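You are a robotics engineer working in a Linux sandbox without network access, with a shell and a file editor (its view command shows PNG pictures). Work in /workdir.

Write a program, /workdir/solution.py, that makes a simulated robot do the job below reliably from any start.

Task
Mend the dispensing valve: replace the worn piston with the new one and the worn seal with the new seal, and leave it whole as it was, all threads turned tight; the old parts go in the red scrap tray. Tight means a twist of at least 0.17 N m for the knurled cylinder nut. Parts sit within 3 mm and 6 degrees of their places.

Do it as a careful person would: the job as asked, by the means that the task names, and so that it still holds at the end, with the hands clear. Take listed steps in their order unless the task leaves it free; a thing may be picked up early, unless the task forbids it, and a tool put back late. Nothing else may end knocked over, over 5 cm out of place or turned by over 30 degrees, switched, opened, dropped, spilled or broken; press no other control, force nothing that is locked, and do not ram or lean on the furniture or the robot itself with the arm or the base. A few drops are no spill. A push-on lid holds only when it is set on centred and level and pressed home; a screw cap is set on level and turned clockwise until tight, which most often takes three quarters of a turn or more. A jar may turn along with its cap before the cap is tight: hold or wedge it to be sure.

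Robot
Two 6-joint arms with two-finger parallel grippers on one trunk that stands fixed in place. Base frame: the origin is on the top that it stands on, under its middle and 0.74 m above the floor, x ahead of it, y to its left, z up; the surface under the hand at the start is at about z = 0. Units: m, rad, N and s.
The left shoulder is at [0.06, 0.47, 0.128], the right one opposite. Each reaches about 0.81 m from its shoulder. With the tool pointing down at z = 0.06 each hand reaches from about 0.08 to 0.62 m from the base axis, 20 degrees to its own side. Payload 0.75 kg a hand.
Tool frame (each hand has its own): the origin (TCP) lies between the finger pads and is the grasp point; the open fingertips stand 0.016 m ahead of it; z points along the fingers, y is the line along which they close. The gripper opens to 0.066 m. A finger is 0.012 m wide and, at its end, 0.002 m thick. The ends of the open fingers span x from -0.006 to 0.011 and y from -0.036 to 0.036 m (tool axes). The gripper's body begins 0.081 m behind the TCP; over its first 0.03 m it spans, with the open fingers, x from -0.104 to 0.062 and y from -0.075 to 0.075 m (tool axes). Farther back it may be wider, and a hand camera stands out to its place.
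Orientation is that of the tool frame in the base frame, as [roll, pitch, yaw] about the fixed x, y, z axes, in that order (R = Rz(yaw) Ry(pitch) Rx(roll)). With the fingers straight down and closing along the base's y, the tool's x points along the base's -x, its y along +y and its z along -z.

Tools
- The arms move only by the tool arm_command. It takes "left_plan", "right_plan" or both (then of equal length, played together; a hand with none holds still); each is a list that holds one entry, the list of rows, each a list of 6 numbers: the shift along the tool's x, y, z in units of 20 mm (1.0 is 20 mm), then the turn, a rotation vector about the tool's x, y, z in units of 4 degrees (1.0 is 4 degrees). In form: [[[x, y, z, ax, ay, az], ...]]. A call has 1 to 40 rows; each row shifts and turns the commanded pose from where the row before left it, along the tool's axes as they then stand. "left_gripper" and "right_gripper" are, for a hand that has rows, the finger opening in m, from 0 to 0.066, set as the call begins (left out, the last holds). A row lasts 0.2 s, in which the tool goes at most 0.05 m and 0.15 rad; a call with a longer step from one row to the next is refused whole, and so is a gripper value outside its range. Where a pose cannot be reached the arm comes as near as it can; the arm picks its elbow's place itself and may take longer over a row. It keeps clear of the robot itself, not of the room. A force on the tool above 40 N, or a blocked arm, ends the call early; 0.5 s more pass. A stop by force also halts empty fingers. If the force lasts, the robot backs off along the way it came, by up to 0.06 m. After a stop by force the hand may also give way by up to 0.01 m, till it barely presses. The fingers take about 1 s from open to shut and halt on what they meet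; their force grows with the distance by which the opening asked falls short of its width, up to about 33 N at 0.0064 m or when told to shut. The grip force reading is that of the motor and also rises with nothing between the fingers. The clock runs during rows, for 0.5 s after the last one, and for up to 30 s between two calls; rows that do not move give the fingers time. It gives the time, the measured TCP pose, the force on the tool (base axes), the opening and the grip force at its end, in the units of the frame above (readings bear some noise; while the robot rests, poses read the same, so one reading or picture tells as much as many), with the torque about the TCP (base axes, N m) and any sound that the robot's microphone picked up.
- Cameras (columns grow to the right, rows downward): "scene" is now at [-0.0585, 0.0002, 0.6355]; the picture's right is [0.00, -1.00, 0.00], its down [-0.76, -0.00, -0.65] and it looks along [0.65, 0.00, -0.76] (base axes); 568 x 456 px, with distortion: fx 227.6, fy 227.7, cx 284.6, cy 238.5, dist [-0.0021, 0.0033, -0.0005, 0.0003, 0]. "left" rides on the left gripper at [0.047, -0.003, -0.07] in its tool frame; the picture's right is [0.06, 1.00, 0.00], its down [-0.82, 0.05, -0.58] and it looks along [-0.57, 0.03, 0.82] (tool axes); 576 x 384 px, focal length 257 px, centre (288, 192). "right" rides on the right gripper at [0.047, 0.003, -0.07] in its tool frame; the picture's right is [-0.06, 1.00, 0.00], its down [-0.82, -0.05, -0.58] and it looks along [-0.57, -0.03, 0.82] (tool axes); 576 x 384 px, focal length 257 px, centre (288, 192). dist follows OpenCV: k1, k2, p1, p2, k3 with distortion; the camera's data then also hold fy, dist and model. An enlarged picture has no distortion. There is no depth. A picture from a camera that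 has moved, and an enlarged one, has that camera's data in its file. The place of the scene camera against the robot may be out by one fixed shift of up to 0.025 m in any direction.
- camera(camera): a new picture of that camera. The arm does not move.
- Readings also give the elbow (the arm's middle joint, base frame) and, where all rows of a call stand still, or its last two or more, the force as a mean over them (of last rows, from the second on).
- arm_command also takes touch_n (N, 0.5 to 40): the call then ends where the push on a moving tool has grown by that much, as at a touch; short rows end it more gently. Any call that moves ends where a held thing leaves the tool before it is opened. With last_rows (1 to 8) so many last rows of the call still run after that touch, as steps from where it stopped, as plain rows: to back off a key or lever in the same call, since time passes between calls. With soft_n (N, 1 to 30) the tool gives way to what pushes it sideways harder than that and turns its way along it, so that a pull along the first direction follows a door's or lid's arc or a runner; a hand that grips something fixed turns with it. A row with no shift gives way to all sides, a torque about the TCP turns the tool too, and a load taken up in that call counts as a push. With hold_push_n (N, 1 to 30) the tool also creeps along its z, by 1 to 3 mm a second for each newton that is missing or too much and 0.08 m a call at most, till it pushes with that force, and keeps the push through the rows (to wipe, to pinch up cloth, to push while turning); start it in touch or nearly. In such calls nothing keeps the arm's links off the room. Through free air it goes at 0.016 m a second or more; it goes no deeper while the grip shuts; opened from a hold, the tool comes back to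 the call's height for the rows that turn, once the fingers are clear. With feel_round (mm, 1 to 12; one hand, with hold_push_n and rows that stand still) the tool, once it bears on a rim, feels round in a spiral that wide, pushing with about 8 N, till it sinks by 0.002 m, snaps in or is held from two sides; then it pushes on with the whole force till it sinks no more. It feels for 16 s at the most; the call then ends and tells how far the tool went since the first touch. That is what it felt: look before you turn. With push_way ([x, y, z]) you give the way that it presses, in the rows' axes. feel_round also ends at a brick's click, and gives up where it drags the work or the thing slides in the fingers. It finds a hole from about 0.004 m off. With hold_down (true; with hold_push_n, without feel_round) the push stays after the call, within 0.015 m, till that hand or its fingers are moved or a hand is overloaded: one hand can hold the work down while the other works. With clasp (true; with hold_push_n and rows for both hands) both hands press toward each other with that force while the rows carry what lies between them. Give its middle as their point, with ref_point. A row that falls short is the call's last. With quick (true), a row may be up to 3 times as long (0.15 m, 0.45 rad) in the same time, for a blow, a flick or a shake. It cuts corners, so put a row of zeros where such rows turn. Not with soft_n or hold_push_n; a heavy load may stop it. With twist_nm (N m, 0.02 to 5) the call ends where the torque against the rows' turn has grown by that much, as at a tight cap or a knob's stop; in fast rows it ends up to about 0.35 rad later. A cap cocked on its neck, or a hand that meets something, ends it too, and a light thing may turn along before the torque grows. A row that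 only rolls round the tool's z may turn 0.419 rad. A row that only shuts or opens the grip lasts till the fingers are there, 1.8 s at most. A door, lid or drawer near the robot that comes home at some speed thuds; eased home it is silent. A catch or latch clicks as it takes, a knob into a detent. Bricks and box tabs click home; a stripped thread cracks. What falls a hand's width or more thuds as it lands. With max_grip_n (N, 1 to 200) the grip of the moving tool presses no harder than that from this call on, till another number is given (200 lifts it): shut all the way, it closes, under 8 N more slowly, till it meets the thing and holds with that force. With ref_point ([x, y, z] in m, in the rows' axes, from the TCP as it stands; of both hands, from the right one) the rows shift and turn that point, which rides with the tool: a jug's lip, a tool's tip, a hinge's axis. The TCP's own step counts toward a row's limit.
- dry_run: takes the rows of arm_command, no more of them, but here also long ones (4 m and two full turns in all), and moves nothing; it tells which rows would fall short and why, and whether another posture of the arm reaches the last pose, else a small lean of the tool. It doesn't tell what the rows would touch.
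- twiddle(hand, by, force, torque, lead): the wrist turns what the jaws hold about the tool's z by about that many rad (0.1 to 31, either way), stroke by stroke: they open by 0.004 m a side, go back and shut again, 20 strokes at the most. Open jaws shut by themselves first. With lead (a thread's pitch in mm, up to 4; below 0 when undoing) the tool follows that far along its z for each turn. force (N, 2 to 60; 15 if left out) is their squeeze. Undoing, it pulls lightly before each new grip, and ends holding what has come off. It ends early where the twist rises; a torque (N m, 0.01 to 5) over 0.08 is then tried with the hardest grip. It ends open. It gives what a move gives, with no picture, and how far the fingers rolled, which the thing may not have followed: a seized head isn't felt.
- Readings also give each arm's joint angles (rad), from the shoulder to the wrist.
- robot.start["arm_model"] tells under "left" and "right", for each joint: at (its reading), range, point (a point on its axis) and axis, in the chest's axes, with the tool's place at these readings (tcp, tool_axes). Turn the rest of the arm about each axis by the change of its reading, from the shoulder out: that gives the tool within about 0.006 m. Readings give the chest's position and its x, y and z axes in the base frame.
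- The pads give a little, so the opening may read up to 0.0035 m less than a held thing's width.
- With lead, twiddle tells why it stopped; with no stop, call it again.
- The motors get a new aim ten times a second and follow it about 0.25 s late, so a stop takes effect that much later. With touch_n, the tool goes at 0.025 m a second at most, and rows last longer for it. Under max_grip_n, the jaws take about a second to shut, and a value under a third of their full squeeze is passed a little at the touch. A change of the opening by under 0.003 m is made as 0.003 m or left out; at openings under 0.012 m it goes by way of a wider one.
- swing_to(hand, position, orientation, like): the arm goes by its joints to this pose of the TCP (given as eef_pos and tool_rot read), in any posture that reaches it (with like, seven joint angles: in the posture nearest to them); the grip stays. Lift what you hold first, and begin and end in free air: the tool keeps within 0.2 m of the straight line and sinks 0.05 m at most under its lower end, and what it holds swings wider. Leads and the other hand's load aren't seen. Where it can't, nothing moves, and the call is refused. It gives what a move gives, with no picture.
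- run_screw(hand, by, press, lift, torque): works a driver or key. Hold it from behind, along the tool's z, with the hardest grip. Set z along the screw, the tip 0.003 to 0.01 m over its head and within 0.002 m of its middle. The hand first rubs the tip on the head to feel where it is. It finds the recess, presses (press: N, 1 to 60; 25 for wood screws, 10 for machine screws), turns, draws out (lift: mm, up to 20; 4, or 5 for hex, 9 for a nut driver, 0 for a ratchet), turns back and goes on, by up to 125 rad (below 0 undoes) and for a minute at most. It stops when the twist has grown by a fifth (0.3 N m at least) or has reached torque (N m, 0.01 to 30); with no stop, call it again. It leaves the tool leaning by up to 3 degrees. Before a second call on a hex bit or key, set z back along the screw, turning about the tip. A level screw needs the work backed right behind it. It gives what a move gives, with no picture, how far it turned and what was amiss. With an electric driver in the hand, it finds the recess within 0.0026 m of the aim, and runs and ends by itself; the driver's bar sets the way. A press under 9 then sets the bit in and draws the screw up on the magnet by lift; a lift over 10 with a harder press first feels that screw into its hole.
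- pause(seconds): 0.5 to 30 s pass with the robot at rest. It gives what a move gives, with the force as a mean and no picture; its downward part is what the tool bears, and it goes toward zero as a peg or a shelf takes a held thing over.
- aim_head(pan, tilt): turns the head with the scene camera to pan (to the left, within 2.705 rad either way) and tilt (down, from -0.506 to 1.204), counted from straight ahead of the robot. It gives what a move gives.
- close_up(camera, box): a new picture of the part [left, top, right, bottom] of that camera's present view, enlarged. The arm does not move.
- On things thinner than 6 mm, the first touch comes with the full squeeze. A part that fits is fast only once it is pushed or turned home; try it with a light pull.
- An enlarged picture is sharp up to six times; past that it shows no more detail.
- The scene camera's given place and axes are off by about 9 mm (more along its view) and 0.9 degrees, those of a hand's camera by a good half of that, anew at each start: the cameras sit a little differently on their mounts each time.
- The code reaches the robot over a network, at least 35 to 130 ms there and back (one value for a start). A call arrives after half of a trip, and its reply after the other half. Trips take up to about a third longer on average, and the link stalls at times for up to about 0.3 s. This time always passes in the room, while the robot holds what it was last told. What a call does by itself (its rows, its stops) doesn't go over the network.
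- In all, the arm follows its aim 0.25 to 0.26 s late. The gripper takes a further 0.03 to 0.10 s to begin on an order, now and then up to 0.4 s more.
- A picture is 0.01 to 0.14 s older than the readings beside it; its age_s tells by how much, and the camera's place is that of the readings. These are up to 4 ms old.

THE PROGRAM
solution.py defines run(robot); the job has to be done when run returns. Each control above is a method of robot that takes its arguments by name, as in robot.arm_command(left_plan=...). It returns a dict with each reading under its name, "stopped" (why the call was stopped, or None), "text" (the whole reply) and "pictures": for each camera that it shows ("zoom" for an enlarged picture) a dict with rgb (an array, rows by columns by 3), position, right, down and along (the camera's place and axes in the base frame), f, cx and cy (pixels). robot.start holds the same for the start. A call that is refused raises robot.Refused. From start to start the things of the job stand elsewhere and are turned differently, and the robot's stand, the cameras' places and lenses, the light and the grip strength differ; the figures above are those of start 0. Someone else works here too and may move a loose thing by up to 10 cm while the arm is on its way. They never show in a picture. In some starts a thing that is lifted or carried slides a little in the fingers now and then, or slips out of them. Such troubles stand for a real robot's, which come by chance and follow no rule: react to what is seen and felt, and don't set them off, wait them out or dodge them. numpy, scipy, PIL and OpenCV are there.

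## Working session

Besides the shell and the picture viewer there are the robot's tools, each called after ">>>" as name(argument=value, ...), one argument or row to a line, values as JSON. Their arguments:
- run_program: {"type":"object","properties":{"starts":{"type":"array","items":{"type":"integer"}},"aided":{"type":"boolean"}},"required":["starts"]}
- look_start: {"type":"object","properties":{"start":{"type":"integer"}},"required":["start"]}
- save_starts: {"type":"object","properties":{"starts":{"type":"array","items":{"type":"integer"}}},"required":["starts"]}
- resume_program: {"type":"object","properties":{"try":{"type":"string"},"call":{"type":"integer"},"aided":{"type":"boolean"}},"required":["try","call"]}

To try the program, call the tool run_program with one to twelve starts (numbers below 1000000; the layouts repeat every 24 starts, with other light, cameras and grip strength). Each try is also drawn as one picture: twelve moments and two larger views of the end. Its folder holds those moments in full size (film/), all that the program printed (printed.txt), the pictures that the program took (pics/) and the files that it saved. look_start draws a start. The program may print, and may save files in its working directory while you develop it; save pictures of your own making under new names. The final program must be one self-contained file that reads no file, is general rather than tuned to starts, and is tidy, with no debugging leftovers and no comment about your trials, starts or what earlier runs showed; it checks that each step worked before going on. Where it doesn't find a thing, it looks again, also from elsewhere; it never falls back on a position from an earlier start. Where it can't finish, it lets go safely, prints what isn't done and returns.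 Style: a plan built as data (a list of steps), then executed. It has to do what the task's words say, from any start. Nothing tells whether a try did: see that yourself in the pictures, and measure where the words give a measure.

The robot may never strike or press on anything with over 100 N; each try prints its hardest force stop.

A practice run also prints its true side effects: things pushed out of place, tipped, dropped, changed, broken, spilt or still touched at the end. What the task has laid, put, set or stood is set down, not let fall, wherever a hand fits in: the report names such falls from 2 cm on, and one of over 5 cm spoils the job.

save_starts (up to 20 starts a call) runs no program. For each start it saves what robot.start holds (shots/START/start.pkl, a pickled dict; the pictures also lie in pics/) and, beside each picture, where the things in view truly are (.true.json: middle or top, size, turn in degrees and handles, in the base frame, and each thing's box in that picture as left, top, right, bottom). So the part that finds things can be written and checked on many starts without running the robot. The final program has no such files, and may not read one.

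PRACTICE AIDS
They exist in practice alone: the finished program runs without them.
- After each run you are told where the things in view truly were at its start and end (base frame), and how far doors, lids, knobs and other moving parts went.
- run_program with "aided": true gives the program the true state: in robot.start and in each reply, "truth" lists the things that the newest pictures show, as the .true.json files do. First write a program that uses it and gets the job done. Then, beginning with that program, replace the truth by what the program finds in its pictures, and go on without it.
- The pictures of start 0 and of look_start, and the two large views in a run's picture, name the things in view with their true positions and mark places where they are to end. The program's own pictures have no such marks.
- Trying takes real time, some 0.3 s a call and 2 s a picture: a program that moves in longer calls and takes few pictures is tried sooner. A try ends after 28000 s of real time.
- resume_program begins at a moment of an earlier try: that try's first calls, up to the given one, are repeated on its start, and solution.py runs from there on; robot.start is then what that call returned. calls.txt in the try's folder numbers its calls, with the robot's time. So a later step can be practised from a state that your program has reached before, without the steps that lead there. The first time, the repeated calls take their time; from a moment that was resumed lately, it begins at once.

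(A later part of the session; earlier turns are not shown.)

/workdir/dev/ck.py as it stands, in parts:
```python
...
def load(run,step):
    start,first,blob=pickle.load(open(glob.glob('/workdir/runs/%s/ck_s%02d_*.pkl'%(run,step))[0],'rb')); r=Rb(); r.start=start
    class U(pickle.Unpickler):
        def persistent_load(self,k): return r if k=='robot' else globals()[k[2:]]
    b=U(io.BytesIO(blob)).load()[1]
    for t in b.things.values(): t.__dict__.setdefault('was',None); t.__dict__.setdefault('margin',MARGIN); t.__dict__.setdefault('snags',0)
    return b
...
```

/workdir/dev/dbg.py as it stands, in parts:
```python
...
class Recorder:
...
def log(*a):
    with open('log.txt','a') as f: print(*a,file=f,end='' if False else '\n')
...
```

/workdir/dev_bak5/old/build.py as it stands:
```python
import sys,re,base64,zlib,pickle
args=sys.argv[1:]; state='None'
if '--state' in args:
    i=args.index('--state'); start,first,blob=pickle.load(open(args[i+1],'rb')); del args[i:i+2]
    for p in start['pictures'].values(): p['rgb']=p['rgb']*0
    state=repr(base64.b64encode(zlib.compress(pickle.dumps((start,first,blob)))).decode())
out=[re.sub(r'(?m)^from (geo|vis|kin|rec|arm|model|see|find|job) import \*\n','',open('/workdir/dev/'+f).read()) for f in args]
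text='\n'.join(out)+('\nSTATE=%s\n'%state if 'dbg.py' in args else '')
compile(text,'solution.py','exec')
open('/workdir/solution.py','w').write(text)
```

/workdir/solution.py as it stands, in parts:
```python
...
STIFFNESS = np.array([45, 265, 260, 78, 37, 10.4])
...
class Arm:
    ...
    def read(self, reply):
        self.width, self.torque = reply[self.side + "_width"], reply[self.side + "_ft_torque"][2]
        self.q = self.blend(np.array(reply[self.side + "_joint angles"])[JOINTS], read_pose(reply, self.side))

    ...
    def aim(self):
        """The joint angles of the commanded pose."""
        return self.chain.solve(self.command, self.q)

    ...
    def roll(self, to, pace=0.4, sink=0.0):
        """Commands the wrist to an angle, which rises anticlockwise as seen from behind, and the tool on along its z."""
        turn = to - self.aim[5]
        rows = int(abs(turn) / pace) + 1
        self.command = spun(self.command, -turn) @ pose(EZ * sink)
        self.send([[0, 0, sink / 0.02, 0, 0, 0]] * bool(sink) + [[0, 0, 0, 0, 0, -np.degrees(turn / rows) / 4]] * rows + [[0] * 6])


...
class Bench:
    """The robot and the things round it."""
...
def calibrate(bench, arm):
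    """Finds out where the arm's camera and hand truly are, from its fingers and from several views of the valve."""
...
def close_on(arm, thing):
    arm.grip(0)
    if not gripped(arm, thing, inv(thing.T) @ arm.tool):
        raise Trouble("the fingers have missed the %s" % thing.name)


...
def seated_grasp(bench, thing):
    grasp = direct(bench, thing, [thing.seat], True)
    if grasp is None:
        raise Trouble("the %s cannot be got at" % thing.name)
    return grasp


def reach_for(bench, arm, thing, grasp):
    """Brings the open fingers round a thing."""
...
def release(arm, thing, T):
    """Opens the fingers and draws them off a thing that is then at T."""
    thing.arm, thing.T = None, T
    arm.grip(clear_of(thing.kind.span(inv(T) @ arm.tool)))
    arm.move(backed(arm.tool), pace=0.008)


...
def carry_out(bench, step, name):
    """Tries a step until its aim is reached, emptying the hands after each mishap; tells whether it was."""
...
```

View /workdir/pics/a.png

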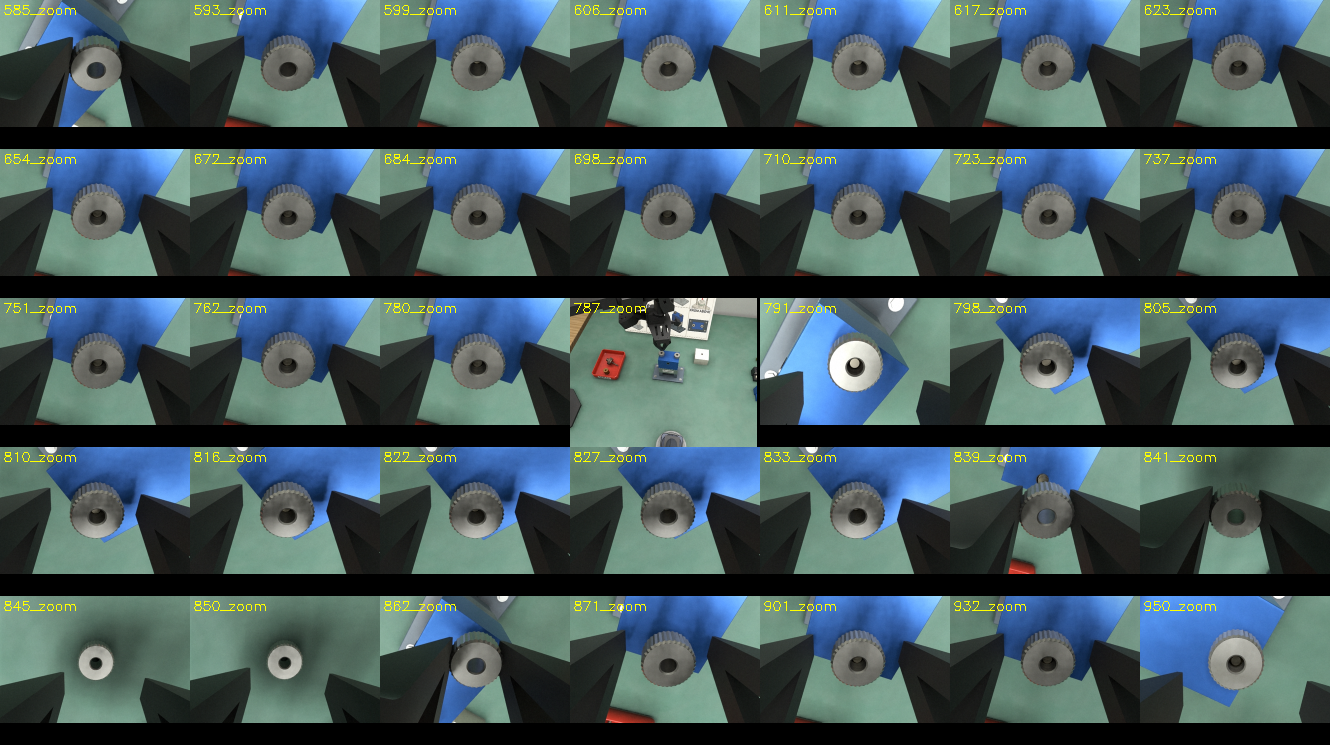

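```bash
cd /workdir/dev; cat build.py dbg.py stop.py drops.py; grep -h "wound to" ../runs/03[67]_*/log.txt | grep -v "max 0.0" | cut -c1-170 | head -70
```

```text
import sys,re,base64,zlib,pickle
args=sys.argv[1:]; state='None'
states={}
while '--state' in args:
    i=args.index('--state'); f=args[i+1]; start,first,blob=pickle.load(open(f,'rb')); del args[i:i+2]
    for p in start['pictures'].values(): p['rgb']=p['rgb']*0
    line=[l for l in open(f.rsplit('/',1)[0]+'/calls.txt') if l.split()[0]==str(first)][0]
    states[float(line.split()[1])]=base64.b64encode(zlib.compress(pickle.dumps((start,first,blob)))).decode()
    state=repr(states); print(f,line.strip())
files='geo.py see.py model.py find.py kin.py arm.py bench.py plan.py job.py'.split()+args
out=[re.sub(r'(?m)^from (geo|vis|kin|rec|arm|model|see|find|job|bench|plan) import \*\n','',open('/workdir/dev/'+f).read()) for f in files]
if 'dbg.py' not in args: out=[re.sub(r'(?m)^.*#dev\n','',t) for t in out]
text='\n\n'.join(out)+('\nSTATE=%s\n'%state if 'dbg.py' in args else '')
compile(text,'solution.py','exec')
open('/workdir/solution.py','w').write(text)
import pickle, time, io, base64, zlib, traceback
np.set_printoptions(precision=2,suppress=True,linewidth=220)
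_log=[]
class Recorder:
    def __init__(self, robot, start=None, first=0):
        self._r=robot; self.Refused=robot.Refused; self.start=start or robot.start; self.calls=[]; self.first=first
        self.calls.append(('start',{},self._plain(self.start),0))
    def _plain(self,r,pics=True):
        d={k:v for k,v in r.items() if k!='pictures'}
        d['pictures']={k:{a:p[a] for a in p.keys()} for k,p in r.get('pictures',{}).items()} if pics else {}
        return d
    def __getattr__(self,name):
        def call(**kw):
            t=time.time(); r=getattr(self._r,name)(**kw)
            self.calls.append((name,kw,self._plain(r,False),time.time()-t)); return r
        return call
    def number(self): return self.first+len(self.calls)-1
    def save(self): pickle.dump(self.calls,open('calls.pkl','wb'))
def log(*a):
    with open('log.txt','a') as f: print(*a,file=f,end='' if False else '\n')
def draw(view, things, others=(), scale=1, spacing=4):
    im=cv2.resize(view.rgb[:,:,::-1],None,fx=scale,fy=scale,interpolation=cv2.INTER_CUBIC)
    for i,(shape,T) in enumerate(things):
        p,w=view.outline(shape,T,[t for j,t in enumerate(things) if j!=i]+list(others),spacing)
        for u in view.project(apply(T,p)):
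            u=(u+0.5)*scale-0.5
            cv2.circle(im,(int(round(u[0]*16)),int(round(u[1]*16))),10,(0,0,255) if i%2==0 else (255,0,255),-1,cv2.LINE_AA,4)
    return im
def _name(s):
    for k,v in globals().items():
        if v is s: return k
        if isinstance(v,Kind) and v.shape is s: return k+'.shape'
    return 'fingers_shape(%.4f)'%(2*abs(s.corners[0][0][1]))
def keep(tag,view,things=(),others=(),**extra):
    _log.append(dict(tag=tag,rgb=cv2.imencode('.png',view.rgb)[1],mat=view.mat,f=view.f,centre=view.centre,T=view.T,poses=[T for _,T in things],others=[(_name(s),T) for s,T in others],**extra)); log('      [d%03d]'%len(_log))
    cv2.imwrite('d%03d_%s.jpg'%(len(_log),tag),draw(view,things,others),[cv2.IMWRITE_JPEG_QUALITY,92])
def dump(): pickle.dump(_log,open('views.pkl','wb'))
class _P(pickle.Pickler):
    def persistent_id(self,o):
        if isinstance(o,Recorder): return 'robot'
        if isinstance(o,Shape):
            for k,v in globals().items():
                if v is o: return 'g:'+k
        if isinstance(o,(type,Kind)) or callable(o):
            for k,v in globals().items():
                if v is o and (isinstance(o,Kind) or getattr(o,'__module__','').startswith('<run') or getattr(o,'__module__','')=='__main__'): return 'g:'+k
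        return None
def checkpoint(robot,name,obj):
    b=io.BytesIO(); h=obj[1].head; w=h.whole
    if w is not None: h.whole=dict(w,rgb=np.asarray(w['rgb'])*0)
    _P(b).dump(obj); h.whole=w
    pickle.dump((robot.calls[0][2],robot.number(),b.getvalue()),open('ck_%s_%d.pkl'%(name,robot.number()),'wb'))
def restore(robot,text):
    start,first,blob=pickle.loads(zlib.decompress(base64.b64decode(text)))
    robot=Recorder(robot,start,first)
    class U(pickle.Unpickler):
        def persistent_load(self,k): return robot if k=='robot' else globals()[k[2:]]
    return robot,U(io.BytesIO(blob)).load()

STOP=99; PREP=None
def _get(self): return dict(self.__dict__,rgb=cv2.imencode('.jpg',self.rgb,[cv2.IMWRITE_JPEG_QUALITY,95])[1].tobytes(),smooth=None,backdrop=None)
def _set(self,d):
    self.__dict__.update(d); self.rgb=cv2.imdecode(np.frombuffer(d['rgb'],np.uint8),1); self.smooth=cv2.GaussianBlur(self.rgb.astype(np.float32),(0,0),0.8)
View.__getstate__=_get; View.__setstate__=_set
DROP={}; CHANCE={}; _dropped=set(); _step=[0]; _rng=np.random.default_rng()
_route=route
def route(bench,arm,goal):
    # practice only: lets a carried thing fall part way along its route
    path=_route(bench,arm,goal); held=bench.held_by(arm)
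    if held and (held.name,_step[0]) not in _dropped:
        _dropped.add((held.name,_step[0]))
        if _rng.random()<CHANCE.get(_step[0],0): DROP[held.name]=[_rng.uniform(*{6:(0.45,0.9),13:(0.1,0.55)}.get(_step[0],(0.1,0.9)))]
    if held and DROP.get(held.name):
        share=DROP[held.name].pop(0)
        if share is not None:
            k=max(1,int(len(path)*share)); arm.follow(path[:k]); log('  !! INDUCED DROP',held.name,held.middle*1000,'tilt %.0f'%np.degrees(angle(held.pose[:3,2],EZ)))
            arm.grip(min(arm.width+0.008,0.066)); arm.grip(0); raise Trouble('induced')
    return path
TROUBLES=99
class Halt(Exception): pass
def _troubled(self):
    self.troubles=self.__dict__.get('troubles',0)+1
    if self.troubles>=TROUBLES: raise Halt('too many troubles')
Recorder.troubled=_troubled
def run(robot):
    if STATE:
        now=robot.start
        robot,(k0,bench)=restore(robot,STATE[min(STATE,key=lambda t:abs(t-robot.start.get('clock',0)))])
        k0=k0+2*(k0>2) if isinstance(k0,int) else [w for w,_,_ in PLAN].index(k0)
        for a in bench.arms: a.__dict__.setdefault('in_step',True)
        for t in bench.things.values():
            t.__dict__.setdefault('was',None); t.__dict__.setdefault('margin',MARGIN); t.__dict__.setdefault('planned',None); t.__dict__.setdefault('snags',0)
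            if t.kind is NUT: t.entry=Bench(robot).things[t.name].entry
        bench.head.__dict__.setdefault('backdrop',None)
        if PREP: PREP(bench,now)
    else: robot=Recorder(robot); k0,bench=0,Bench(robot)
    try:
        for k,(words,action,name) in enumerate(PLAN):
            if k0<=k<STOP:
                _step[0]=k; log('==',k,words,'call',robot.number(),'t %.0f'%bench.left.last['clock'])
                if not carry_out(bench,action,name):
                    print('NOT DONE',words); log('NOT DONE'); carry_out(bench,stand_back,None); break
                if k+1<len(PLAN): checkpoint(robot,'s%02d'%(k+1),(PLAN[k+1][0],bench))
    except Exception:
        e=traceback.format_exc(); log('HALT' if 'Halt: too' in e else e); print(e.strip().split('\n')[-1][-100:])
    finally: dump(); robot.save()
TROUBLES=6
TROUBLES=24
CHANCE={4:0.35,5:0.35,6:0.3,7:0.6,8:0.5,9:0.5,10:0.4,11:0.4,12:0.6,13:0.3,14:0.4,15:0.4}
   wound to q6 1.15 h 0.0 w 0.0204 g 33 off 1.1 15 [0.07 0.13 0.13 0.08 0.09 0.06 0.09 0.25 0.27 0.28 0.3  0.28] max 0.30
   wound to q6 1.30 h 0.2 w 0.0207 g 33 off 0.8 11 [0.   0.06 0.03 0.03 0.04 0.04 0.07 0.22 0.28 0.2  0.22 0.19] max 0.28
   wound to q6 1.11 h 0.1 w 0.0207 g 25 off 3.3 12 [0.06 0.04 0.04 0.04 0.07 0.09 0.04 0.23 0.26 0.27 0.23 0.23] max 0.27
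   wound to q6 1.30 h 0.2 w 0.0208 g 25 off 2.5 11 [0.   0.04 0.07 0.06 0.07 0.05 0.09 0.25 0.27 0.24 0.26 0.21] max 0.27
   wound to q6 1.27 h 0.8 w 0.0205 g 33 off 0.5 12 [0.04 0.03 0.02 0.04 0.04 0.04 0.14 0.16 0.2  0.21 0.25 0.27] max 0.27
   wound to q6 -0.59 h 0.4 w 0.0201 g 33 off 4.0 6 [0.   0.   0.   0.   0.   0.   0.28 0.23 0.24 0.06 0.12 0.12] max 0.28
   wound to q6 1.48 h 0.0 w 0.0205 g 34 off 0.5 11 [ 0.    0.03  0.01  0.03 -0.01  0.05  0.15  0.24  0.22  0.25  0.28  0.29] max 0.29
   wound to q6 1.10 h 0.6 w 0.0209 g 28 off 2.2 12 [ 0.06  0.03 -0.02  0.05  0.03  0.03  0.09  0.26  0.26  0.24  0.22  0.24] max 0.26
   wound to q6 1.49 h 0.6 w 0.0205 g 28 off 1.0 14 [0.05 0.01 0.12 0.04 0.04 0.15 0.16 0.21 0.23 0.23 0.22 0.29] max 0.29
   wound to q6 1.11 h 0.3 w 0.0203 g 33 off 1.2 12 [ 0.04 -0.    0.02  0.07  0.04  0.04  0.09  0.21  0.27  0.28  0.29  0.31] max 0.31
   wound to q6 -0.48 h 1.0 w 0.0203 g 34 off 0.4 2 [0.   0.   0.   0.   0.   0.   0.   0.   0.34 0.34] max 0.34
   wound to q6 1.38 h 1.1 w 0.0203 g 33 off 1.3 13 [0.05 0.03 0.06 0.02 0.17 0.17 0.02 0.11 0.16 0.19 0.22 0.27] max 0.27
   wound to q6 1.13 h 0.1 w 0.0205 g 33 off 2.1 12 [-0.01  0.03  0.01  0.03  0.03 -0.    0.06  0.2   0.26  0.31  0.29  0.28] max 0.31
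   wound to q6 -2.77 h 1.3 w 0.0208 g 33 off 1.2 33 [0.1  0.06 0.08 0.   0.02 0.05 0.04 0.05 0.11 0.05 0.08 0.01] max 0.11
   wound to q6 -2.49 h 0.4 w 0.0205 g 33 off 1.2 34 [0.1  0.08 0.02 0.1  0.04 0.07 0.03 0.04 0.03 0.04 0.06 0.08] max 0.10
   wound to q6 1.33 h 0.0 w 0.0204 g 33 off 1.5 15 [0.02 0.08 0.12 0.07 0.03 0.1  0.06 0.23 0.21 0.22 0.25 0.28] max 0.28
   wound to q6 -3.01 h 0.7 w 0.0204 g 31 off 0.1 107 [0.09 0.12 0.12 0.09 0.08 0.11 0.12 0.09 0.1  0.11 0.12 0.11] max 0.13
   wound to q6 2.24 h 0.4 w 0.0204 g 31 off 0.8 8 [0.   0.   0.   0.   0.05 0.11 0.08 0.16 0.18 0.2  0.25 0.23] max 0.25
   wound to q6 1.31 h 0.7 w 0.0206 g 30 off 2.1 15 [0.01 0.11 0.1  0.1  0.08 0.08 0.06 0.18 0.22 0.23 0.28 0.22] max 0.28
   wound to q6 1.30 h 0.7 w 0.0204 g 28 off 0.9 11 [0.   0.03 0.03 0.02 0.03 0.04 0.07 0.17 0.21 0.24 0.26 0.24] max 0.26
   wound to q6 -2.66 h 1.0 w 0.0209 g 28 off 0.5 42 [0.07 0.06 0.05 0.06 0.06 0.07 0.07 0.06 0.07 0.05 0.05 0.06] max 0.11
   wound to q6 1.75 h 0.8 w 0.0206 g 28 off 1.8 8 [0.   0.   0.   0.   0.06 0.01 0.07 0.07 0.23 0.26 0.33 0.3 ] max 0.33
   wound to q6 -2.66 h 0.2 w 0.0205 g 29 off 1.0 30 [0.04 0.06 0.05 0.05 0.07 0.05 0.08 0.06 0.06 0.06 0.07 0.03] max 0.10
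   wound to q6 1.20 h 0.0 w 0.0205 g 29 off 2.1 14 [0.03 0.03 0.02 0.05 0.12 0.15 0.12 0.17 0.18 0.17 0.23 0.24] max 0.24
   wound to q6 -0.53 h 0.6 w 0.0208 g 29 off 2.0 5 [0.   0.   0.   0.   0.   0.   0.   0.3  0.28 0.29 0.28 0.25] max 0.30
   wound to q6 1.32 h 0.1 w 0.0205 g 29 off 1.4 11 [0.   0.04 0.05 0.04 0.04 0.08 0.09 0.2  0.23 0.22 0.25 0.24] max 0.25
   wound to q6 1.61 h 0.4 w 0.0205 g 33 off 1.9 11 [ 0.   -0.02 -0.02  0.01 -0.    0.13  0.15  0.2   0.19  0.22  0.19  0.22] max 0.22
   wound to q6 1.41 h 0.9 w 0.0203 g 33 off 1.2 12 [0.05 0.05 0.07 0.06 0.08 0.1  0.14 0.16 0.18 0.22 0.24 0.24] max 0.24
   wound to q6 1.50 h 0.4 w 0.0202 g 32 off 0.9 10 [ 0.    0.    0.04  0.01  0.05  0.01 -0.02  0.18  0.18  0.21  0.22  0.24] max 0.24
   wound to q6 1.29 h 0.8 w 0.0208 g 32 off 2.6 11 [0.   0.04 0.04 0.05 0.03 0.07 0.08 0.27 0.25 0.24 0.23 0.17] max 0.27
   wound to q6 -0.24 h 1.1 w 0.0205 g 32 off 0.7 5 [0.   0.   0.   0.   0.   0.   0.   0.28 0.3  0.26 0.28 0.34] max 0.34
   wound to q6 1.50 h 0.6 w 0.0207 g 33 off 0.3 10 [0.   0.   0.06 0.04 0.08 0.07 0.08 0.17 0.21 0.24 0.23 0.21] max 0.24
   wound to q6 1.90 h 1.1 w 0.0204 g 33 off 0.8 13 [0.07 0.11 0.05 0.12 0.08 0.15 0.14 0.21 0.25 0.27 0.3  0.39] max 0.39
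   wound to q6 1.19 h 0.6 w 0.0205 g 27 off 0.7 18 [ 0.13  0.12  0.12  0.1   0.05 -0.03  0.12  0.17  0.19  0.22  0.23  0.28] max 0.28
   wound to q6 -0.55 h 0.5 w 0.0208 g 26 off 1.7 5 [0.   0.   0.   0.   0.   0.   0.   0.22 0.24 0.23 0.21 0.24] max 0.24
   wound to q6 1.31 h 0.7 w 0.0208 g 27 off 1.4 15 [0.04 0.17 0.1  0.06 0.08 0.05 0.15 0.17 0.25 0.24 0.23 0.18] max 0.25
   wound to q6 1.06 h 0.6 w 0.0208 g 22 off 1.7 17 [0.11 0.13 0.08 0.11 0.08 0.07 0.04 0.21 0.23 0.21 0.21 0.17] max 0.23
   wound to q6 -2.67 h 1.1 w 0.0210 g 23 off 1.0 34 [0.02 0.04 0.05 0.08 0.02 0.07 0.03 0.03 0.04 0.02 0.03 0.05] max 0.11
   wound to q6 1.79 h 0.9 w 0.0208 g 22 off 2.1 15 [0.1  0.09 0.07 0.08 0.1  0.14 0.14 0.23 0.24 0.25 0.21 0.25] max 0.25
   wound to q6 1.12 h 0.7 w 0.0205 g 33 off 0.6 12 [-0.    0.01  0.04  0.04  0.01  0.02  0.09  0.18  0.18  0.24  0.23  0.22] max 0.24
   wound to q6 1.07 h 1.0 w 0.0205 g 33 off 2.1 17 [0.21 0.18 0.13 0.12 0.08 0.07 0.04 0.26 0.26 0.21 0.27 0.18] max 0.27
   wound to q6 -0.35 h 1.4 w 0.0205 g 33 off 0.3 3 [0.   0.   0.   0.   0.   0.   0.   0.   0.29 0.3  0.3 ] max 0.30
   wound to q6 1.51 h 0.4 w 0.0208 g 33 off 0.8 10 [0.   0.   0.05 0.01 0.02 0.05 0.02 0.2  0.21 0.23 0.2  0.2 ] max 0.23
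   wound to q6 1.46 h 0.8 w 0.0203 g 33 off 1.7 11 [0.   0.08 0.03 0.05 0.08 0.08 0.13 0.16 0.2  0.2  0.22 0.23] max 0.23
```

>>> save_starts(
  starts=[143,144,145,146,147,148,149,150,151,152],
)

```text
shots/143: start.pkl, pics/000_scene.true.json, pics/000_right.true.json, pics/000_left.true.json
shots/144: start.pkl, pics/000_scene.true.json, pics/000_right.true.json, pics/000_left.true.json
shots/145: start.pkl, pics/000_scene.true.json, pics/000_right.true.json, pics/000_left.true.json
shots/146: start.pkl, pics/000_scene.true.json, pics/000_right.true.json, pics/000_left.true.json
shots/147: start.pkl, pics/000_scene.true.json, pics/000_right.true.json, pics/000_left.true.json
shots/148: start.pkl, pics/000_scene.true.json, pics/000_right.true.json, pics/000_left.true.json
shots/149: start.pkl, pics/000_scene.true.json, pics/000_right.true.json, pics/000_left.true.json
shots/150: start.pkl, pics/000_scene.true.json, pics/000_right.true.json, pics/000_left.true.json
shots/151: start.pkl, pics/000_scene.true.json, pics/000_right.true.json, pics/000_left.true.json
shots/152: start.pkl, pics/000_scene.true.json, pics/000_right.true.json, pics/000_left.true.json
```

```bash
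cd /workdir; for s in 143 144 145 146 147 148 149 150 151 152; do tail -1 runs/045_start$s/calls.txt; done; grep -n "def mat_tint" -A8 dev/*.py | head -14; cat dev/kin.py | head -30; ls runs/024* | head -30
```

```text
629 1140.6 s arm_command
889 1488.1 s arm_command
673 1178.7 s arm_command
785 1234.2 s arm_command
548 1005.5 s arm_command
621 1049.6 s arm_command
691 1214.8 s arm_command
647 1187.2 s arm_command
613 1094.9 s arm_command
582 983.9 s arm_command
dev/see.py:125:def mat_tint(picture):
dev/see.py-126-    found = tints(cv2.blur(np.asarray(picture["rgb"]), (5, 5))).reshape(-1, 2)
dev/see.py-127-    green = found[(found[:, 0] < -0.13) & (found[:, 1] < -0.02)]
dev/see.py-128-    return np.median(green, axis=0) if len(green) > 500 else np.array([-0.24, -0.11])
dev/see.py-129-
dev/see.py-130-
dev/see.py-131-class View:
dev/see.py-132-    """A picture with its pinhole camera; T is the camera's pose, mat the tint that this camera gives the mat.
dev/see.py-133-
from geo import *
# ---------------------------------------------------------------- the arms

JOINTS = [0, 1, 3, 4, 5, 6]
WRIST = 0.2


class Chain:
    """The arm's geometry as the motors' readings give it."""

    def __init__(self, start, side):
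        model = start["arm_model"][side]
        chest = pose(start["chest position"], Rotation.from_matrix(np.array(start["chest axes"]).T).as_matrix())
        self.rest = np.array(model["at"])[JOINTS]
        self.limits = np.array(model["range"])[JOINTS].T
        self.points = apply(chest, np.array(model["point"])[JOINTS])
        self.axes = unit(np.array(model["axis"])[JOINTS] @ chest[:3, :3].T)
        self.tool = chest @ pose(model["tcp"], Rotation.from_matrix(np.array(model["tool_axes"]).T).as_matrix())

    def forward(self, q):
        """The tool's pose and its Jacobian."""
        T, axes, points = np.eye(4), [], []
        for axis, point, turn in zip(self.axes, self.points, q - self.rest):
            axes.append(T[:3, :3] @ axis)
            points.append(apply(T, point))
            R = cv2.Rodrigues(axis * turn)[0]
            T = T @ pose(point - R @ point, R)
        T = T @ self.tool
        return T, np.c_[np.cross(axes, T[:3, 3] - np.array(points)), axes].T

calls.txt
film
film.png
log.txt
pics
printed.txt
solution.py
```

```bash
cd /workdir/dev; cat > mkgauge.py <<'E'
import pickle,base64,zlib,sys,cv2,numpy as np
run=sys.argv[1]; S={}
for s in sys.argv[2:]:
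    st=pickle.load(open('/workdir/shots/%s/start.pkl'%s,'rb'))
    st={k:v for k,v in st.items() if k!='truth'}
    st['pictures']={k:dict({a:p[a] for a in p.keys()},rgb=cv2.imencode('.jpg',np.asarray(p['rgb']))[1].tobytes()) for k,p in st['pictures'].items()}
    S[float(open('/workdir/runs/%s_start%s/calls.txt'%(run,s)).read().strip().split('\n')[-1].split()[1])]=st
open('gauge.py','w').write('STARTS=%r\n'%base64.b64encode(zlib.compress(pickle.dumps(S))).decode()+'''
def gauge(bench,nut):
    arm=bench.left
    reach_for(bench,arm,nut,seated_grasp(bench,nut)); close_on(arm,nut)
    rows=[]
    for k in range(60):
        arm.roll(arm.aim[5]+(0.015 if k<45 else 0.06))
        rows.append((arm.q[5],-arm.torque,-STIFFNESS[5]*(arm.q[5]+arm.band[5,0]-arm.aim[5])))
    rows=np.array(rows); log(nut.name,'\\n',rows.T)
    both=rows[:,1:].mean(1); free=np.median(both[-10:])
    print(nut.name,'peak %.2f, best three %.2f, free %.2f, grip %.0f'%(both.max(),np.sort(both)[-3:].mean(),free,arm.last['left_gripper_force']))
    release(arm,nut,nut.T)
    return True
def run(robot):
    S=pickle.loads(zlib.decompress(base64.b64decode(STARTS))); now=robot.start
    st=S[min(S,key=lambda t:abs(t-now['clock']))]
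    for p in st['pictures'].values(): p['rgb']=cv2.imdecode(np.frombuffer(p['rgb'],np.uint8),1)
    st={**st,**{k:v for k,v in now.items() if k not in ('pictures','arm_model')}}
    robot=Recorder(robot,st); bench=Bench(robot)
    for name in ('new seal','new piston'): del bench.things[name]
    try:
        carry_out(bench,survey,None); calibrate(bench,bench.left)
        for name in ('left nut','right nut'): carry_out(bench,gauge,name)
    except Exception: print(traceback.format_exc()[-400:])
''')
E
python3 mkgauge.py 045 143 144 145 146 147 148 149 150 151 152; python3 build.py dbg.py gauge.py; ls -la ../solution.py
```

```text
-rw-r--r-- 1 agent agent 2928986 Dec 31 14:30 ../solution.py
```

>>> resume_program(
  try="045_start144",
  call=889,
)

```text
start 144: the program ran to its end; ended at 1652 s after 158 calls; force stops 0; side effects: none; picture: runs/047_start144/film.png
truly, at the start (base frame, m): new seal middle [0.4, 0.055, 0.011], turned -91.0 degrees; new piston middle [0.194, -0.207, 0.024], turned -102.0 degrees; blue air cylinder middle [0.3, 0.05, 0.098], turned -90.0 degrees; knurled cylinder nut middle [0.3, 0.079, 0.131], turned -90.0 degrees; knurled cylinder nut middle [0.3, 0.021, 0.131], turned -90.0 degrees; scrap top [0.3, 0.315, 0.004], turned -90.0 degrees; black valve coil middle [0.251, -0.385, 0.016], turned -90.0 degrees; blue valve coil middle [0.343, -0.385, 0.016], turned -90.0 degrees; red scrap tray middle [0.3, 0.315, 0.014], turned -90.0 degrees; manifold bar middle [0.272, -0.6, 0.035], turned -90.0 degrees; knurled coil nut middle [0.435, -0.466, 0.007], turned -90.0 degrees; blue valve coil middle [0.251, -0.323, 0.016], turned -90.0 degrees; black valve coil middle [0.343, -0.323, 0.016], turned -90.0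 degrees; knurled coil nut middle [0.435, -0.408, 0.007], turned -90.0 degrees; knurled coil nut middle [0.435, -0.35, 0.007], turned -90.0 degrees; valve island leaflet middle [0.609, -0.6, 0.133], turned -90.0 degrees
truly, at the end (base frame, m): blue air cylinder middle [0.3, 0.051, 0.098], turned -90.0 degrees; knurled cylinder nut middle [0.3, 0.079, 0.131], turned -155.0 degrees; knurled cylinder nut middle [0.3, 0.021, 0.131], turned 104.0 degrees; worn piston middle [0.308, 0.304, 0.017], turned 115.0 degrees; worn seal middle [0.261, 0.317, 0.015], turned 0.0 degrees; scrap top [0.3, 0.315, 0.004], turned -90.0 degrees; piston holder middle [0.4, -0.085, 0.019], turned -90.0 degrees; black valve coil middle [0.251, -0.385, 0.016], turned -90.0 degrees; blue valve coil middle [0.343, -0.385, 0.016], turned -90.0 degrees; valve leaflet middle [0.616, 0.097, 0.133], turned -90.0 degrees; manifold bar middle [0.272, -0.6, 0.035], turned -90.0 degrees; red scrap tray middle [0.3, 0.315, 0.014], turned -90.0 degrees; blue valve coil middle [0.251, -0.323, 0.016], turned -90.0 degrees; knurled coil nut middle [0.435, -0.466, 0.007], turned -90.0 degrees; black valve coil middle [0.343, -0.323, 0.016], turned -90.0 degrees; knurled coil nut middle [0.435, -0.408, 0.007], turned -90.0 degrees
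left nut peak 0.27, best three 0.23, free 0.06, grip 33
right nut peak 0.22, best three 0.19, free 0.06, grip 33
```

```bash
cd /workdir; grep -A8 -E "^(left|right) nut" runs/047_start144/log.txt | cut -c1-400 | grep -v "move t\|travel\|look\|measure"; ls runs | tail -30 | tr '\n' ' '; ls runs | grep 024; tail -40 runs/024*/log.txt | cut -c1-260
```

```text
left nut 
 [[-0.04 -0.04 -0.02 -0.    0.01  0.03  0.05  0.05  0.08  0.09  0.1   0.12  0.14  0.16  0.17  0.19  0.2   0.21  0.23  0.25  0.26  0.28  0.29  0.31  0.32  0.34  0.35  0.37  0.38  0.39  0.41  0.42  0.44  0.46  0.47  0.49
   0.5   0.52  0.53  0.54  0.56  0.57  0.59  0.6   0.62  0.68  0.74  0.8   0.86  0.92  0.98  1.04  1.1   1.16  1.22  1.28  1.34  1.4   1.46  1.53]
 [ 0.18  0.29  0.26  0.25  0.22  0.23  0.15  0.19  0.16  0.13  0.12  0.1   0.06  0.03  0.06  0.03  0.08  0.05  0.09  0.1   0.05  0.06  0.03  0.04  0.06  0.04  0.06  0.04  0.06  0.08  0.07  0.07  0.07  0.07  0.01  0.05
   0.09  0.11  0.05  0.04  0.04  0.04  0.09  0.01  0.08  0.07  0.06  0.06 -0.01  0.07  0.04  0.06  0.08  0.05  0.08  0.05  0.05  0.01  0.03  0.03]
 [ 0.14  0.25  0.17  0.16  0.16  0.17  0.15  0.21  0.13  0.14  0.15  0.13  0.1   0.08  0.12  0.06  0.13  0.1   0.08  0.08  0.09  0.09  0.09  0.09  0.1   0.02  0.1   0.06  0.13  0.1   0.06  0.12  0.07  0.07  0.12  0.07
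   0.14  0.09  0.08  0.13  0.06  0.12  0.06  0.1   0.06  0.06  0.1   0.1   0.07  0.11  0.05  0.09  0.06  0.05  0.09  0.08  0.09  0.09  0.06  0.03]]
--
right nut 
 [[-0.25 -0.24 -0.22 -0.2  -0.19 -0.18 -0.16 -0.14 -0.13 -0.11 -0.09 -0.07 -0.06 -0.05 -0.04 -0.01 -0.    0.01  0.03  0.04  0.06  0.07  0.09  0.1   0.11  0.14  0.15  0.16  0.18  0.19  0.2   0.22  0.24  0.25  0.27  0.28
   0.3   0.31  0.33  0.34  0.36  0.37  0.39  0.4   0.41  0.48  0.54  0.6   0.66  0.72  0.78  0.84  0.9   0.95  1.02  1.07  1.14  1.2   1.25  1.32]
 [ 0.21  0.23  0.21  0.21  0.19  0.13  0.15  0.15  0.13  0.09  0.08  0.07  0.05  0.03  0.02  0.07  0.08  0.03  0.04  0.06  0.04  0.05  0.08  0.02  0.07  0.03  0.06  0.04  0.05  0.03  0.04  0.07  0.05  0.04  0.06  0.05
   0.03  0.03  0.07  0.06  0.07  0.05  0.04  0.05  0.07  0.1   0.06  0.03  0.1   0.04  0.07  0.09  0.03  0.06  0.07  0.07  0.04  0.04  0.05  0.09]
 [ 0.15  0.21  0.16  0.12  0.16  0.15  0.15  0.12  0.11  0.07  0.08  0.03  0.07  0.1   0.1   0.03  0.06  0.08  0.02  0.07  0.03  0.07  0.01  0.05  0.09  0.01  0.05  0.1   0.02  0.07  0.1   0.05  0.06  0.06  0.04  0.08
   0.01  0.04  0.07  0.09  0.08  0.06  0.05  0.06  0.1   0.08  0.06  0.06  0.07  0.06  0.06  0.04  0.08  0.09 -0.02  0.1   0.05  0.06  0.09  0.08]]
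039_start130 040_start125 040_start127 040_start128 040_start129 040_start130 041_start131 041_start132 042_start133 042_start134 042_start135 042_start136 042_start137 042_start138 043_start139 043_start140 043_start141 043_start142 044_start136 045_start143 045_start144 045_start145 045_start146 045_start147 045_start148 045_start149 045_start150 045_start151 045_start152 047_start144 024_start8
cmd -0.737 q -0.719 lag 0.187 tz 0.34 w 0.0203 g 33.2 [0.2522, 0.0792] [(20.0, 0.131)]  
cmd -0.767 q -0.747 lag 0.208 tz 0.32 w 0.0205 g 33.4 [0.2523, 0.0792] [(19.0, 0.131)]  
grip 0.031
cmd -0.267 q -0.274 lag -0.073 tz -0.01 w 0.0313 g 0.0 [0.2515, 0.0783] [(19.0, 0.131)]  
cmd -0.367 q -0.370 lag -0.031 tz -0.02 w 0.0313 g 0.0 [0.2517, 0.078] [(19.0, 0.131)]  
cmd -0.467 q -0.468 lag -0.010 tz 0.06 w 0.0313 g 0.1 [0.2508, 0.0779] [(19.0, 0.131)]  
grip 0.0
cmd -0.482 q -0.476 lag 0.062 tz 0.13 w 0.0208 g 33.1 [0.2518, 0.0783] [(19.0, 0.131)]  
cmd -0.497 q -0.489 lag 0.083 tz 0.13 w 0.0208 g 32.5 [0.2518, 0.0783] [(19.0, 0.131)]  
cmd -0.512 q -0.503 lag 0.094 tz 0.12 w 0.0208 g 32.9 [0.2519, 0.0783] [(19.0, 0.131)]  
cmd -0.527 q -0.518 lag 0.094 tz 0.07 w 0.0205 g 33.0 [0.2519, 0.0783] [(19.0, 0.131)]  
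cmd -0.542 q -0.543 lag -0.010 tz 0.00 w 0.0203 g 32.8 [0.252, 0.0785] [(19.0, 0.131)]  
cmd -0.557 q -0.552 lag 0.052 tz 0.02 w 0.0205 g 32.6 [0.252, 0.0785] [(19.0, 0.131)]  
grip 0.031
cmd -0.857 q -0.860 lag -0.031 tz 0.01 w 0.0313 g 0.0 [0.2509, 0.0778] [(19.0, 0.131)]  
cmd -0.757 q -0.763 lag -0.062 tz 0.03 w 0.0313 g 0.1 [0.2511, 0.0776] [(19.0, 0.131)]  
cmd -0.657 q -0.663 lag -0.062 tz -0.02 w 0.0313 g 0.1 [0.2508, 0.0779] [(19.0, 0.131)]  
grip 0.0
cmd -0.637 q -0.653 lag -0.166 tz -0.16 w 0.0203 g 33.4 [0.2517, 0.0777] [(19.0, 0.131)]  
cmd -0.617 q -0.637 lag -0.208 tz -0.20 w 0.0203 g 32.5 [0.2516, 0.0776] [(20.0, 0.131)]  
cmd -0.597 q -0.620 lag -0.239 tz -0.23 w 0.0203 g 33.0 [0.2517, 0.0777] [(20.0, 0.131)]  
cmd -0.577 q -0.599 lag -0.229 tz -0.22 w 0.0203 g 32.8 [0.2517, 0.0778] [(20.0, 0.131)]  
cmd -0.557 q -0.585 lag -0.291 tz -0.26 w 0.0203 g 32.9 [0.2517, 0.0779] [(20.0, 0.131)]  
cmd -0.537 q -0.562 lag -0.260 tz -0.22 w 0.0203 g 32.6 [0.2517, 0.0779] [(21.0, 0.131)]  
cmd -0.517 q -0.546 lag -0.302 tz -0.25 w 0.0203 g 32.7 [0.2517, 0.0779] [(22.0, 0.131)]  
cmd -0.497 q -0.510 lag -0.135 tz -0.18 w 0.0203 g 32.7 [0.2517, 0.0779] [(24.0, 0.131)]  
cmd -0.457 q -0.471 lag -0.146 tz -0.11 w 0.0203 g 33.1 [0.2517, 0.0779] [(26.0, 0.131)]  
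cmd -0.417 q -0.433 lag -0.166 tz -0.09 w 0.0203 g 32.4 [0.2517, 0.0779] [(29.0, 0.131)]  
cmd -0.377 q -0.389 lag -0.125 tz -0.05 w 0.0203 g 33.1 [0.2516, 0.0779] [(31.0, 0.131)]  
cmd -0.337 q -0.342 lag -0.052 tz -0.01 w 0.0203 g 33.2 [0.2516, 0.0779] [(34.0, 0.131)]  
cmd -0.297 q -0.307 lag -0.104 tz -0.04 w 0.0203 g 33.1 [0.2516, 0.0779] [(36.0, 0.131)]  
cmd -0.257 q -0.271 lag -0.146 tz -0.05 w 0.0203 g 33.5 [0.2516, 0.0779] [(38.0, 0.131)]  
cmd -0.217 q -0.225 lag -0.083 tz -0.01 w 0.0203 g 32.8 [0.2516, 0.0779] [(41.0, 0.131)]  
cmd -0.177 q -0.187 lag -0.104 tz -0.02 w 0.0203 g 33.2 [0.2516, 0.0779] [(43.0, 0.131)]  
cmd -0.137 q -0.143 lag -0.062 tz -0.04 w 0.0203 g 33.2 [0.2515, 0.0779] [(45.0, 0.131)]  
cmd -0.097 q -0.106 lag -0.094 tz 0.01 w 0.0203 g 32.8 [0.2515, 0.0779] [(47.0, 0.131)]  
grip 0.031
cmd 0.403 q 0.396 lag -0.073 tz -0.01 w 0.0313 g 0.1 [0.2515, 0.0778] [(48.0, 0.131)]  
clock: 806.2 | left_eef_pos: [0.2541, 0.0797, 0.1466] | left_tool_rot: [-3.103, 0.014, 0.951] | left_ft_force: [2.1, -1.8, 1.4] | left_mean force: [1.45, -1.7, 0.58] | left_ft_torque: [0.23, 0.08, -0.03] | left_width: 0.0335 | left_gripper_force: 0.1 | left_jo
clock: 812.7 | left_eef_pos: [0.2536, 0.0796, 0.1469] | left_tool_rot: [-3.115, 0.033, 0.45] | left_ft_force: [-1.6, 4.1, -2.8] | left_mean force: [-0.57, 2.81, -2.34] | left_ft_torque: [-0.2, -0.17, 0.01] | left_width: 0.0327 | left_gripper_force: 0.1 | left_
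```

```bash
cd /workdir; grep -E "^cmd|^grip" runs/024_start8/log.txt | cut -c1-110 | head -110
```

```text
grip 0.0
cmd -2.757 q -2.756 lag 0.010 tz 0.09 w 0.0205 g 31.2 [0.2516, 0.078] [(111.0, 0.131)]  
grip 0.031
cmd 1.043 q 1.031 lag -0.125 tz -0.05 w 0.0313 g 0.0 [0.2502, 0.0781] [(111.0, 0.131)]  
grip 0.0
cmd -0.157 q -0.155 lag 0.021 tz 0.02 w 0.0203 g 33.4 [0.2516, 0.0792] [(43.0, 0.131)]  
cmd -0.197 q -0.197 lag -0.000 tz 0.04 w 0.0203 g 33.5 [0.2516, 0.0792] [(40.0, 0.131)]  
cmd -0.237 q -0.237 lag -0.000 tz 0.02 w 0.0203 g 33.0 [0.2517, 0.0792] [(38.0, 0.131)]  
cmd -0.277 q -0.278 lag -0.010 tz 0.06 w 0.0203 g 33.0 [0.2517, 0.0793] [(36.0, 0.131)]  
cmd -0.317 q -0.314 lag 0.031 tz 0.03 w 0.0203 g 32.9 [0.2518, 0.0793] [(34.0, 0.131)]  
cmd -0.357 q -0.354 lag 0.031 tz 0.07 w 0.0203 g 33.0 [0.2519, 0.0793] [(32.0, 0.131)]  
cmd -0.397 q -0.389 lag 0.083 tz 0.06 w 0.0203 g 33.2 [0.2519, 0.0793] [(30.0, 0.131)]  
cmd -0.437 q -0.431 lag 0.062 tz 0.11 w 0.0203 g 32.9 [0.252, 0.0792] [(28.0, 0.131)]  
cmd -0.477 q -0.468 lag 0.094 tz 0.18 w 0.0203 g 33.2 [0.252, 0.0793] [(27.0, 0.131)]  
cmd -0.517 q -0.506 lag 0.114 tz 0.19 w 0.0203 g 32.8 [0.252, 0.0791] [(26.0, 0.131)]  
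cmd -0.557 q -0.541 lag 0.166 tz 0.20 w 0.0203 g 33.3 [0.2521, 0.0791] [(25.0, 0.131)]  
cmd -0.587 q -0.574 lag 0.135 tz 0.25 w 0.0203 g 32.9 [0.2521, 0.0792] [(24.0, 0.131)]  
cmd -0.617 q -0.600 lag 0.177 tz 0.20 w 0.0203 g 32.8 [0.2521, 0.079] [(24.0, 0.131)]  
cmd -0.647 q -0.630 lag 0.177 tz 0.29 w 0.0203 g 33.2 [0.2521, 0.079] [(22.0, 0.131)]  
cmd -0.677 q -0.660 lag 0.177 tz 0.33 w 0.0203 g 33.2 [0.2521, 0.0791] [(22.0, 0.131)]  
cmd -0.707 q -0.689 lag 0.187 tz 0.32 w 0.0203 g 33.2 [0.2522, 0.0791] [(21.0, 0.131)]  
cmd -0.737 q -0.719 lag 0.187 tz 0.34 w 0.0203 g 33.2 [0.2522, 0.0792] [(20.0, 0.131)]  
cmd -0.767 q -0.747 lag 0.208 tz 0.32 w 0.0205 g 33.4 [0.2523, 0.0792] [(19.0, 0.131)]  
grip 0.031
cmd -0.267 q -0.274 lag -0.073 tz -0.01 w 0.0313 g 0.0 [0.2515, 0.0783] [(19.0, 0.131)]  
cmd -0.367 q -0.370 lag -0.031 tz -0.02 w 0.0313 g 0.0 [0.2517, 0.078] [(19.0, 0.131)]  
cmd -0.467 q -0.468 lag -0.010 tz 0.06 w 0.0313 g 0.1 [0.2508, 0.0779] [(19.0, 0.131)]  
grip 0.0
cmd -0.482 q -0.476 lag 0.062 tz 0.13 w 0.0208 g 33.1 [0.2518, 0.0783] [(19.0, 0.131)]  
cmd -0.497 q -0.489 lag 0.083 tz 0.13 w 0.0208 g 32.5 [0.2518, 0.0783] [(19.0, 0.131)]  
cmd -0.512 q -0.503 lag 0.094 tz 0.12 w 0.0208 g 32.9 [0.2519, 0.0783] [(19.0, 0.131)]  
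cmd -0.527 q -0.518 lag 0.094 tz 0.07 w 0.0205 g 33.0 [0.2519, 0.0783] [(19.0, 0.131)]  
cmd -0.542 q -0.543 lag -0.010 tz 0.00 w 0.0203 g 32.8 [0.252, 0.0785] [(19.0, 0.131)]  
cmd -0.557 q -0.552 lag 0.052 tz 0.02 w 0.0205 g 32.6 [0.252, 0.0785] [(19.0, 0.131)]  
grip 0.031
cmd -0.857 q -0.860 lag -0.031 tz 0.01 w 0.0313 g 0.0 [0.2509, 0.0778] [(19.0, 0.131)]  
cmd -0.757 q -0.763 lag -0.062 tz 0.03 w 0.0313 g 0.1 [0.2511, 0.0776] [(19.0, 0.131)]  
cmd -0.657 q -0.663 lag -0.062 tz -0.02 w 0.0313 g 0.1 [0.2508, 0.0779] [(19.0, 0.131)]  
grip 0.0
cmd -0.637 q -0.653 lag -0.166 tz -0.16 w 0.0203 g 33.4 [0.2517, 0.0777] [(19.0, 0.131)]  
cmd -0.617 q -0.637 lag -0.208 tz -0.20 w 0.0203 g 32.5 [0.2516, 0.0776] [(20.0, 0.131)]  
cmd -0.597 q -0.620 lag -0.239 tz -0.23 w 0.0203 g 33.0 [0.2517, 0.0777] [(20.0, 0.131)]  
cmd -0.577 q -0.599 lag -0.229 tz -0.22 w 0.0203 g 32.8 [0.2517, 0.0778] [(20.0, 0.131)]  
cmd -0.557 q -0.585 lag -0.291 tz -0.26 w 0.0203 g 32.9 [0.2517, 0.0779] [(20.0, 0.131)]  
cmd -0.537 q -0.562 lag -0.260 tz -0.22 w 0.0203 g 32.6 [0.2517, 0.0779] [(21.0, 0.131)]  
cmd -0.517 q -0.546 lag -0.302 tz -0.25 w 0.0203 g 32.7 [0.2517, 0.0779] [(22.0, 0.131)]  
cmd -0.497 q -0.510 lag -0.135 tz -0.18 w 0.0203 g 32.7 [0.2517, 0.0779] [(24.0, 0.131)]  
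cmd -0.457 q -0.471 lag -0.146 tz -0.11 w 0.0203 g 33.1 [0.2517, 0.0779] [(26.0, 0.131)]  
cmd -0.417 q -0.433 lag -0.166 tz -0.09 w 0.0203 g 32.4 [0.2517, 0.0779] [(29.0, 0.131)]  
cmd -0.377 q -0.389 lag -0.125 tz -0.05 w 0.0203 g 33.1 [0.2516, 0.0779] [(31.0, 0.131)]  
cmd -0.337 q -0.342 lag -0.052 tz -0.01 w 0.0203 g 33.2 [0.2516, 0.0779] [(34.0, 0.131)]  
cmd -0.297 q -0.307 lag -0.104 tz -0.04 w 0.0203 g 33.1 [0.2516, 0.0779] [(36.0, 0.131)]  
cmd -0.257 q -0.271 lag -0.146 tz -0.05 w 0.0203 g 33.5 [0.2516, 0.0779] [(38.0, 0.131)]  
cmd -0.217 q -0.225 lag -0.083 tz -0.01 w 0.0203 g 32.8 [0.2516, 0.0779] [(41.0, 0.131)]  
cmd -0.177 q -0.187 lag -0.104 tz -0.02 w 0.0203 g 33.2 [0.2516, 0.0779] [(43.0, 0.131)]  
cmd -0.137 q -0.143 lag -0.062 tz -0.04 w 0.0203 g 33.2 [0.2515, 0.0779] [(45.0, 0.131)]  
cmd -0.097 q -0.106 lag -0.094 tz 0.01 w 0.0203 g 32.8 [0.2515, 0.0779] [(47.0, 0.131)]  
grip 0.031
cmd 0.403 q 0.396 lag -0.073 tz -0.01 w 0.0313 g 0.1 [0.2515, 0.0778] [(48.0, 0.131)]  
```

>>> resume_program(
  try="045_start152",
  call=582,
)

```text
start 152: the program ran to its end; ended at 1157 s after 161 calls; force stops 0; side effects: none; picture: runs/048_start152/film.png
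truly, at the start (base frame, m): new seal middle [0.268, -0.01, 0.011], turned -147.0 degrees; new piston middle [0.205, -0.001, 0.029], turned -176.0 degrees; blue air cylinder middle [0.25, 0.1, 0.098], turned -90.0 degrees; knurled cylinder nut middle [0.25, 0.129, 0.131], turned -90.0 degrees; knurled cylinder nut middle [0.25, 0.071, 0.131], turned -90.0 degrees; scrap top [0.25, 0.365, 0.004], turned -90.0 degrees; red scrap tray middle [0.25, 0.365, 0.014], turned -90.0 degrees; manifold bar middle [0.222, -0.55, 0.035], turned -90.0 degrees; valve leaflet middle [0.53, 0.159, 0.133], turned -80.0 degrees; knurled coil nut middle [0.385, -0.416, 0.007], turned -90.0 degrees; blue valve coil middle [0.293, -0.335, 0.016], turned -90.0 degrees; knurled coil nut middle [0.385, -0.358, 0.007], turned -90.0 degrees; black valve coil middle [0.201, -0.335, 0.016], turned -90.0 degrees; valve island leaflet middle [0.559, -0.55, 0.133], turned -90.0 degrees; black valve coil middle [0.293, -0.273, 0.016], turned -90.0 degrees; knurled coil nut middle [0.385, -0.3, 0.007], turned -90.0 degrees
truly, at the end (base frame, m): blue air cylinder middle [0.25, 0.1, 0.098], turned -90.0 degrees; knurled cylinder nut middle [0.25, 0.129, 0.131], turned 118.0 degrees; knurled cylinder nut middle [0.25, 0.071, 0.131], turned 106.0 degrees; worn piston middle [0.258, 0.374, 0.017], turned -147.0 degrees; worn seal middle [0.211, 0.362, 0.015], turned 0.0 degrees; scrap top [0.25, 0.365, 0.004], turned -90.0 degrees; piston holder middle [0.35, -0.035, 0.019], turned -90.0 degrees; valve leaflet middle [0.53, 0.159, 0.133], turned -80.0 degrees; manifold bar middle [0.222, -0.55, 0.035], turned -90.0 degrees; knurled coil nut middle [0.385, -0.416, 0.007], turned -90.0 degrees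; red scrap tray middle [0.25, 0.365, 0.014], turned -90.0 degrees; blue valve coil middle [0.293, -0.335, 0.016], turned -90.0 degrees; knurled coil nut middle [0.385, -0.358, 0.007], turned -90.0 degrees; black valve coil middle [0.201, -0.335, 0.016], turned -90.0 degrees; valve island leaflet middle [0.559, -0.55, 0.133], turned -90.0 degrees; black valve coil middle [0.293, -0.273, 0.016], turned -90.0 degrees
left nut peak 0.19, best three 0.18, free 0.07, grip 23
right nut peak 0.19, best three 0.18, free 0.05, grip 23
```

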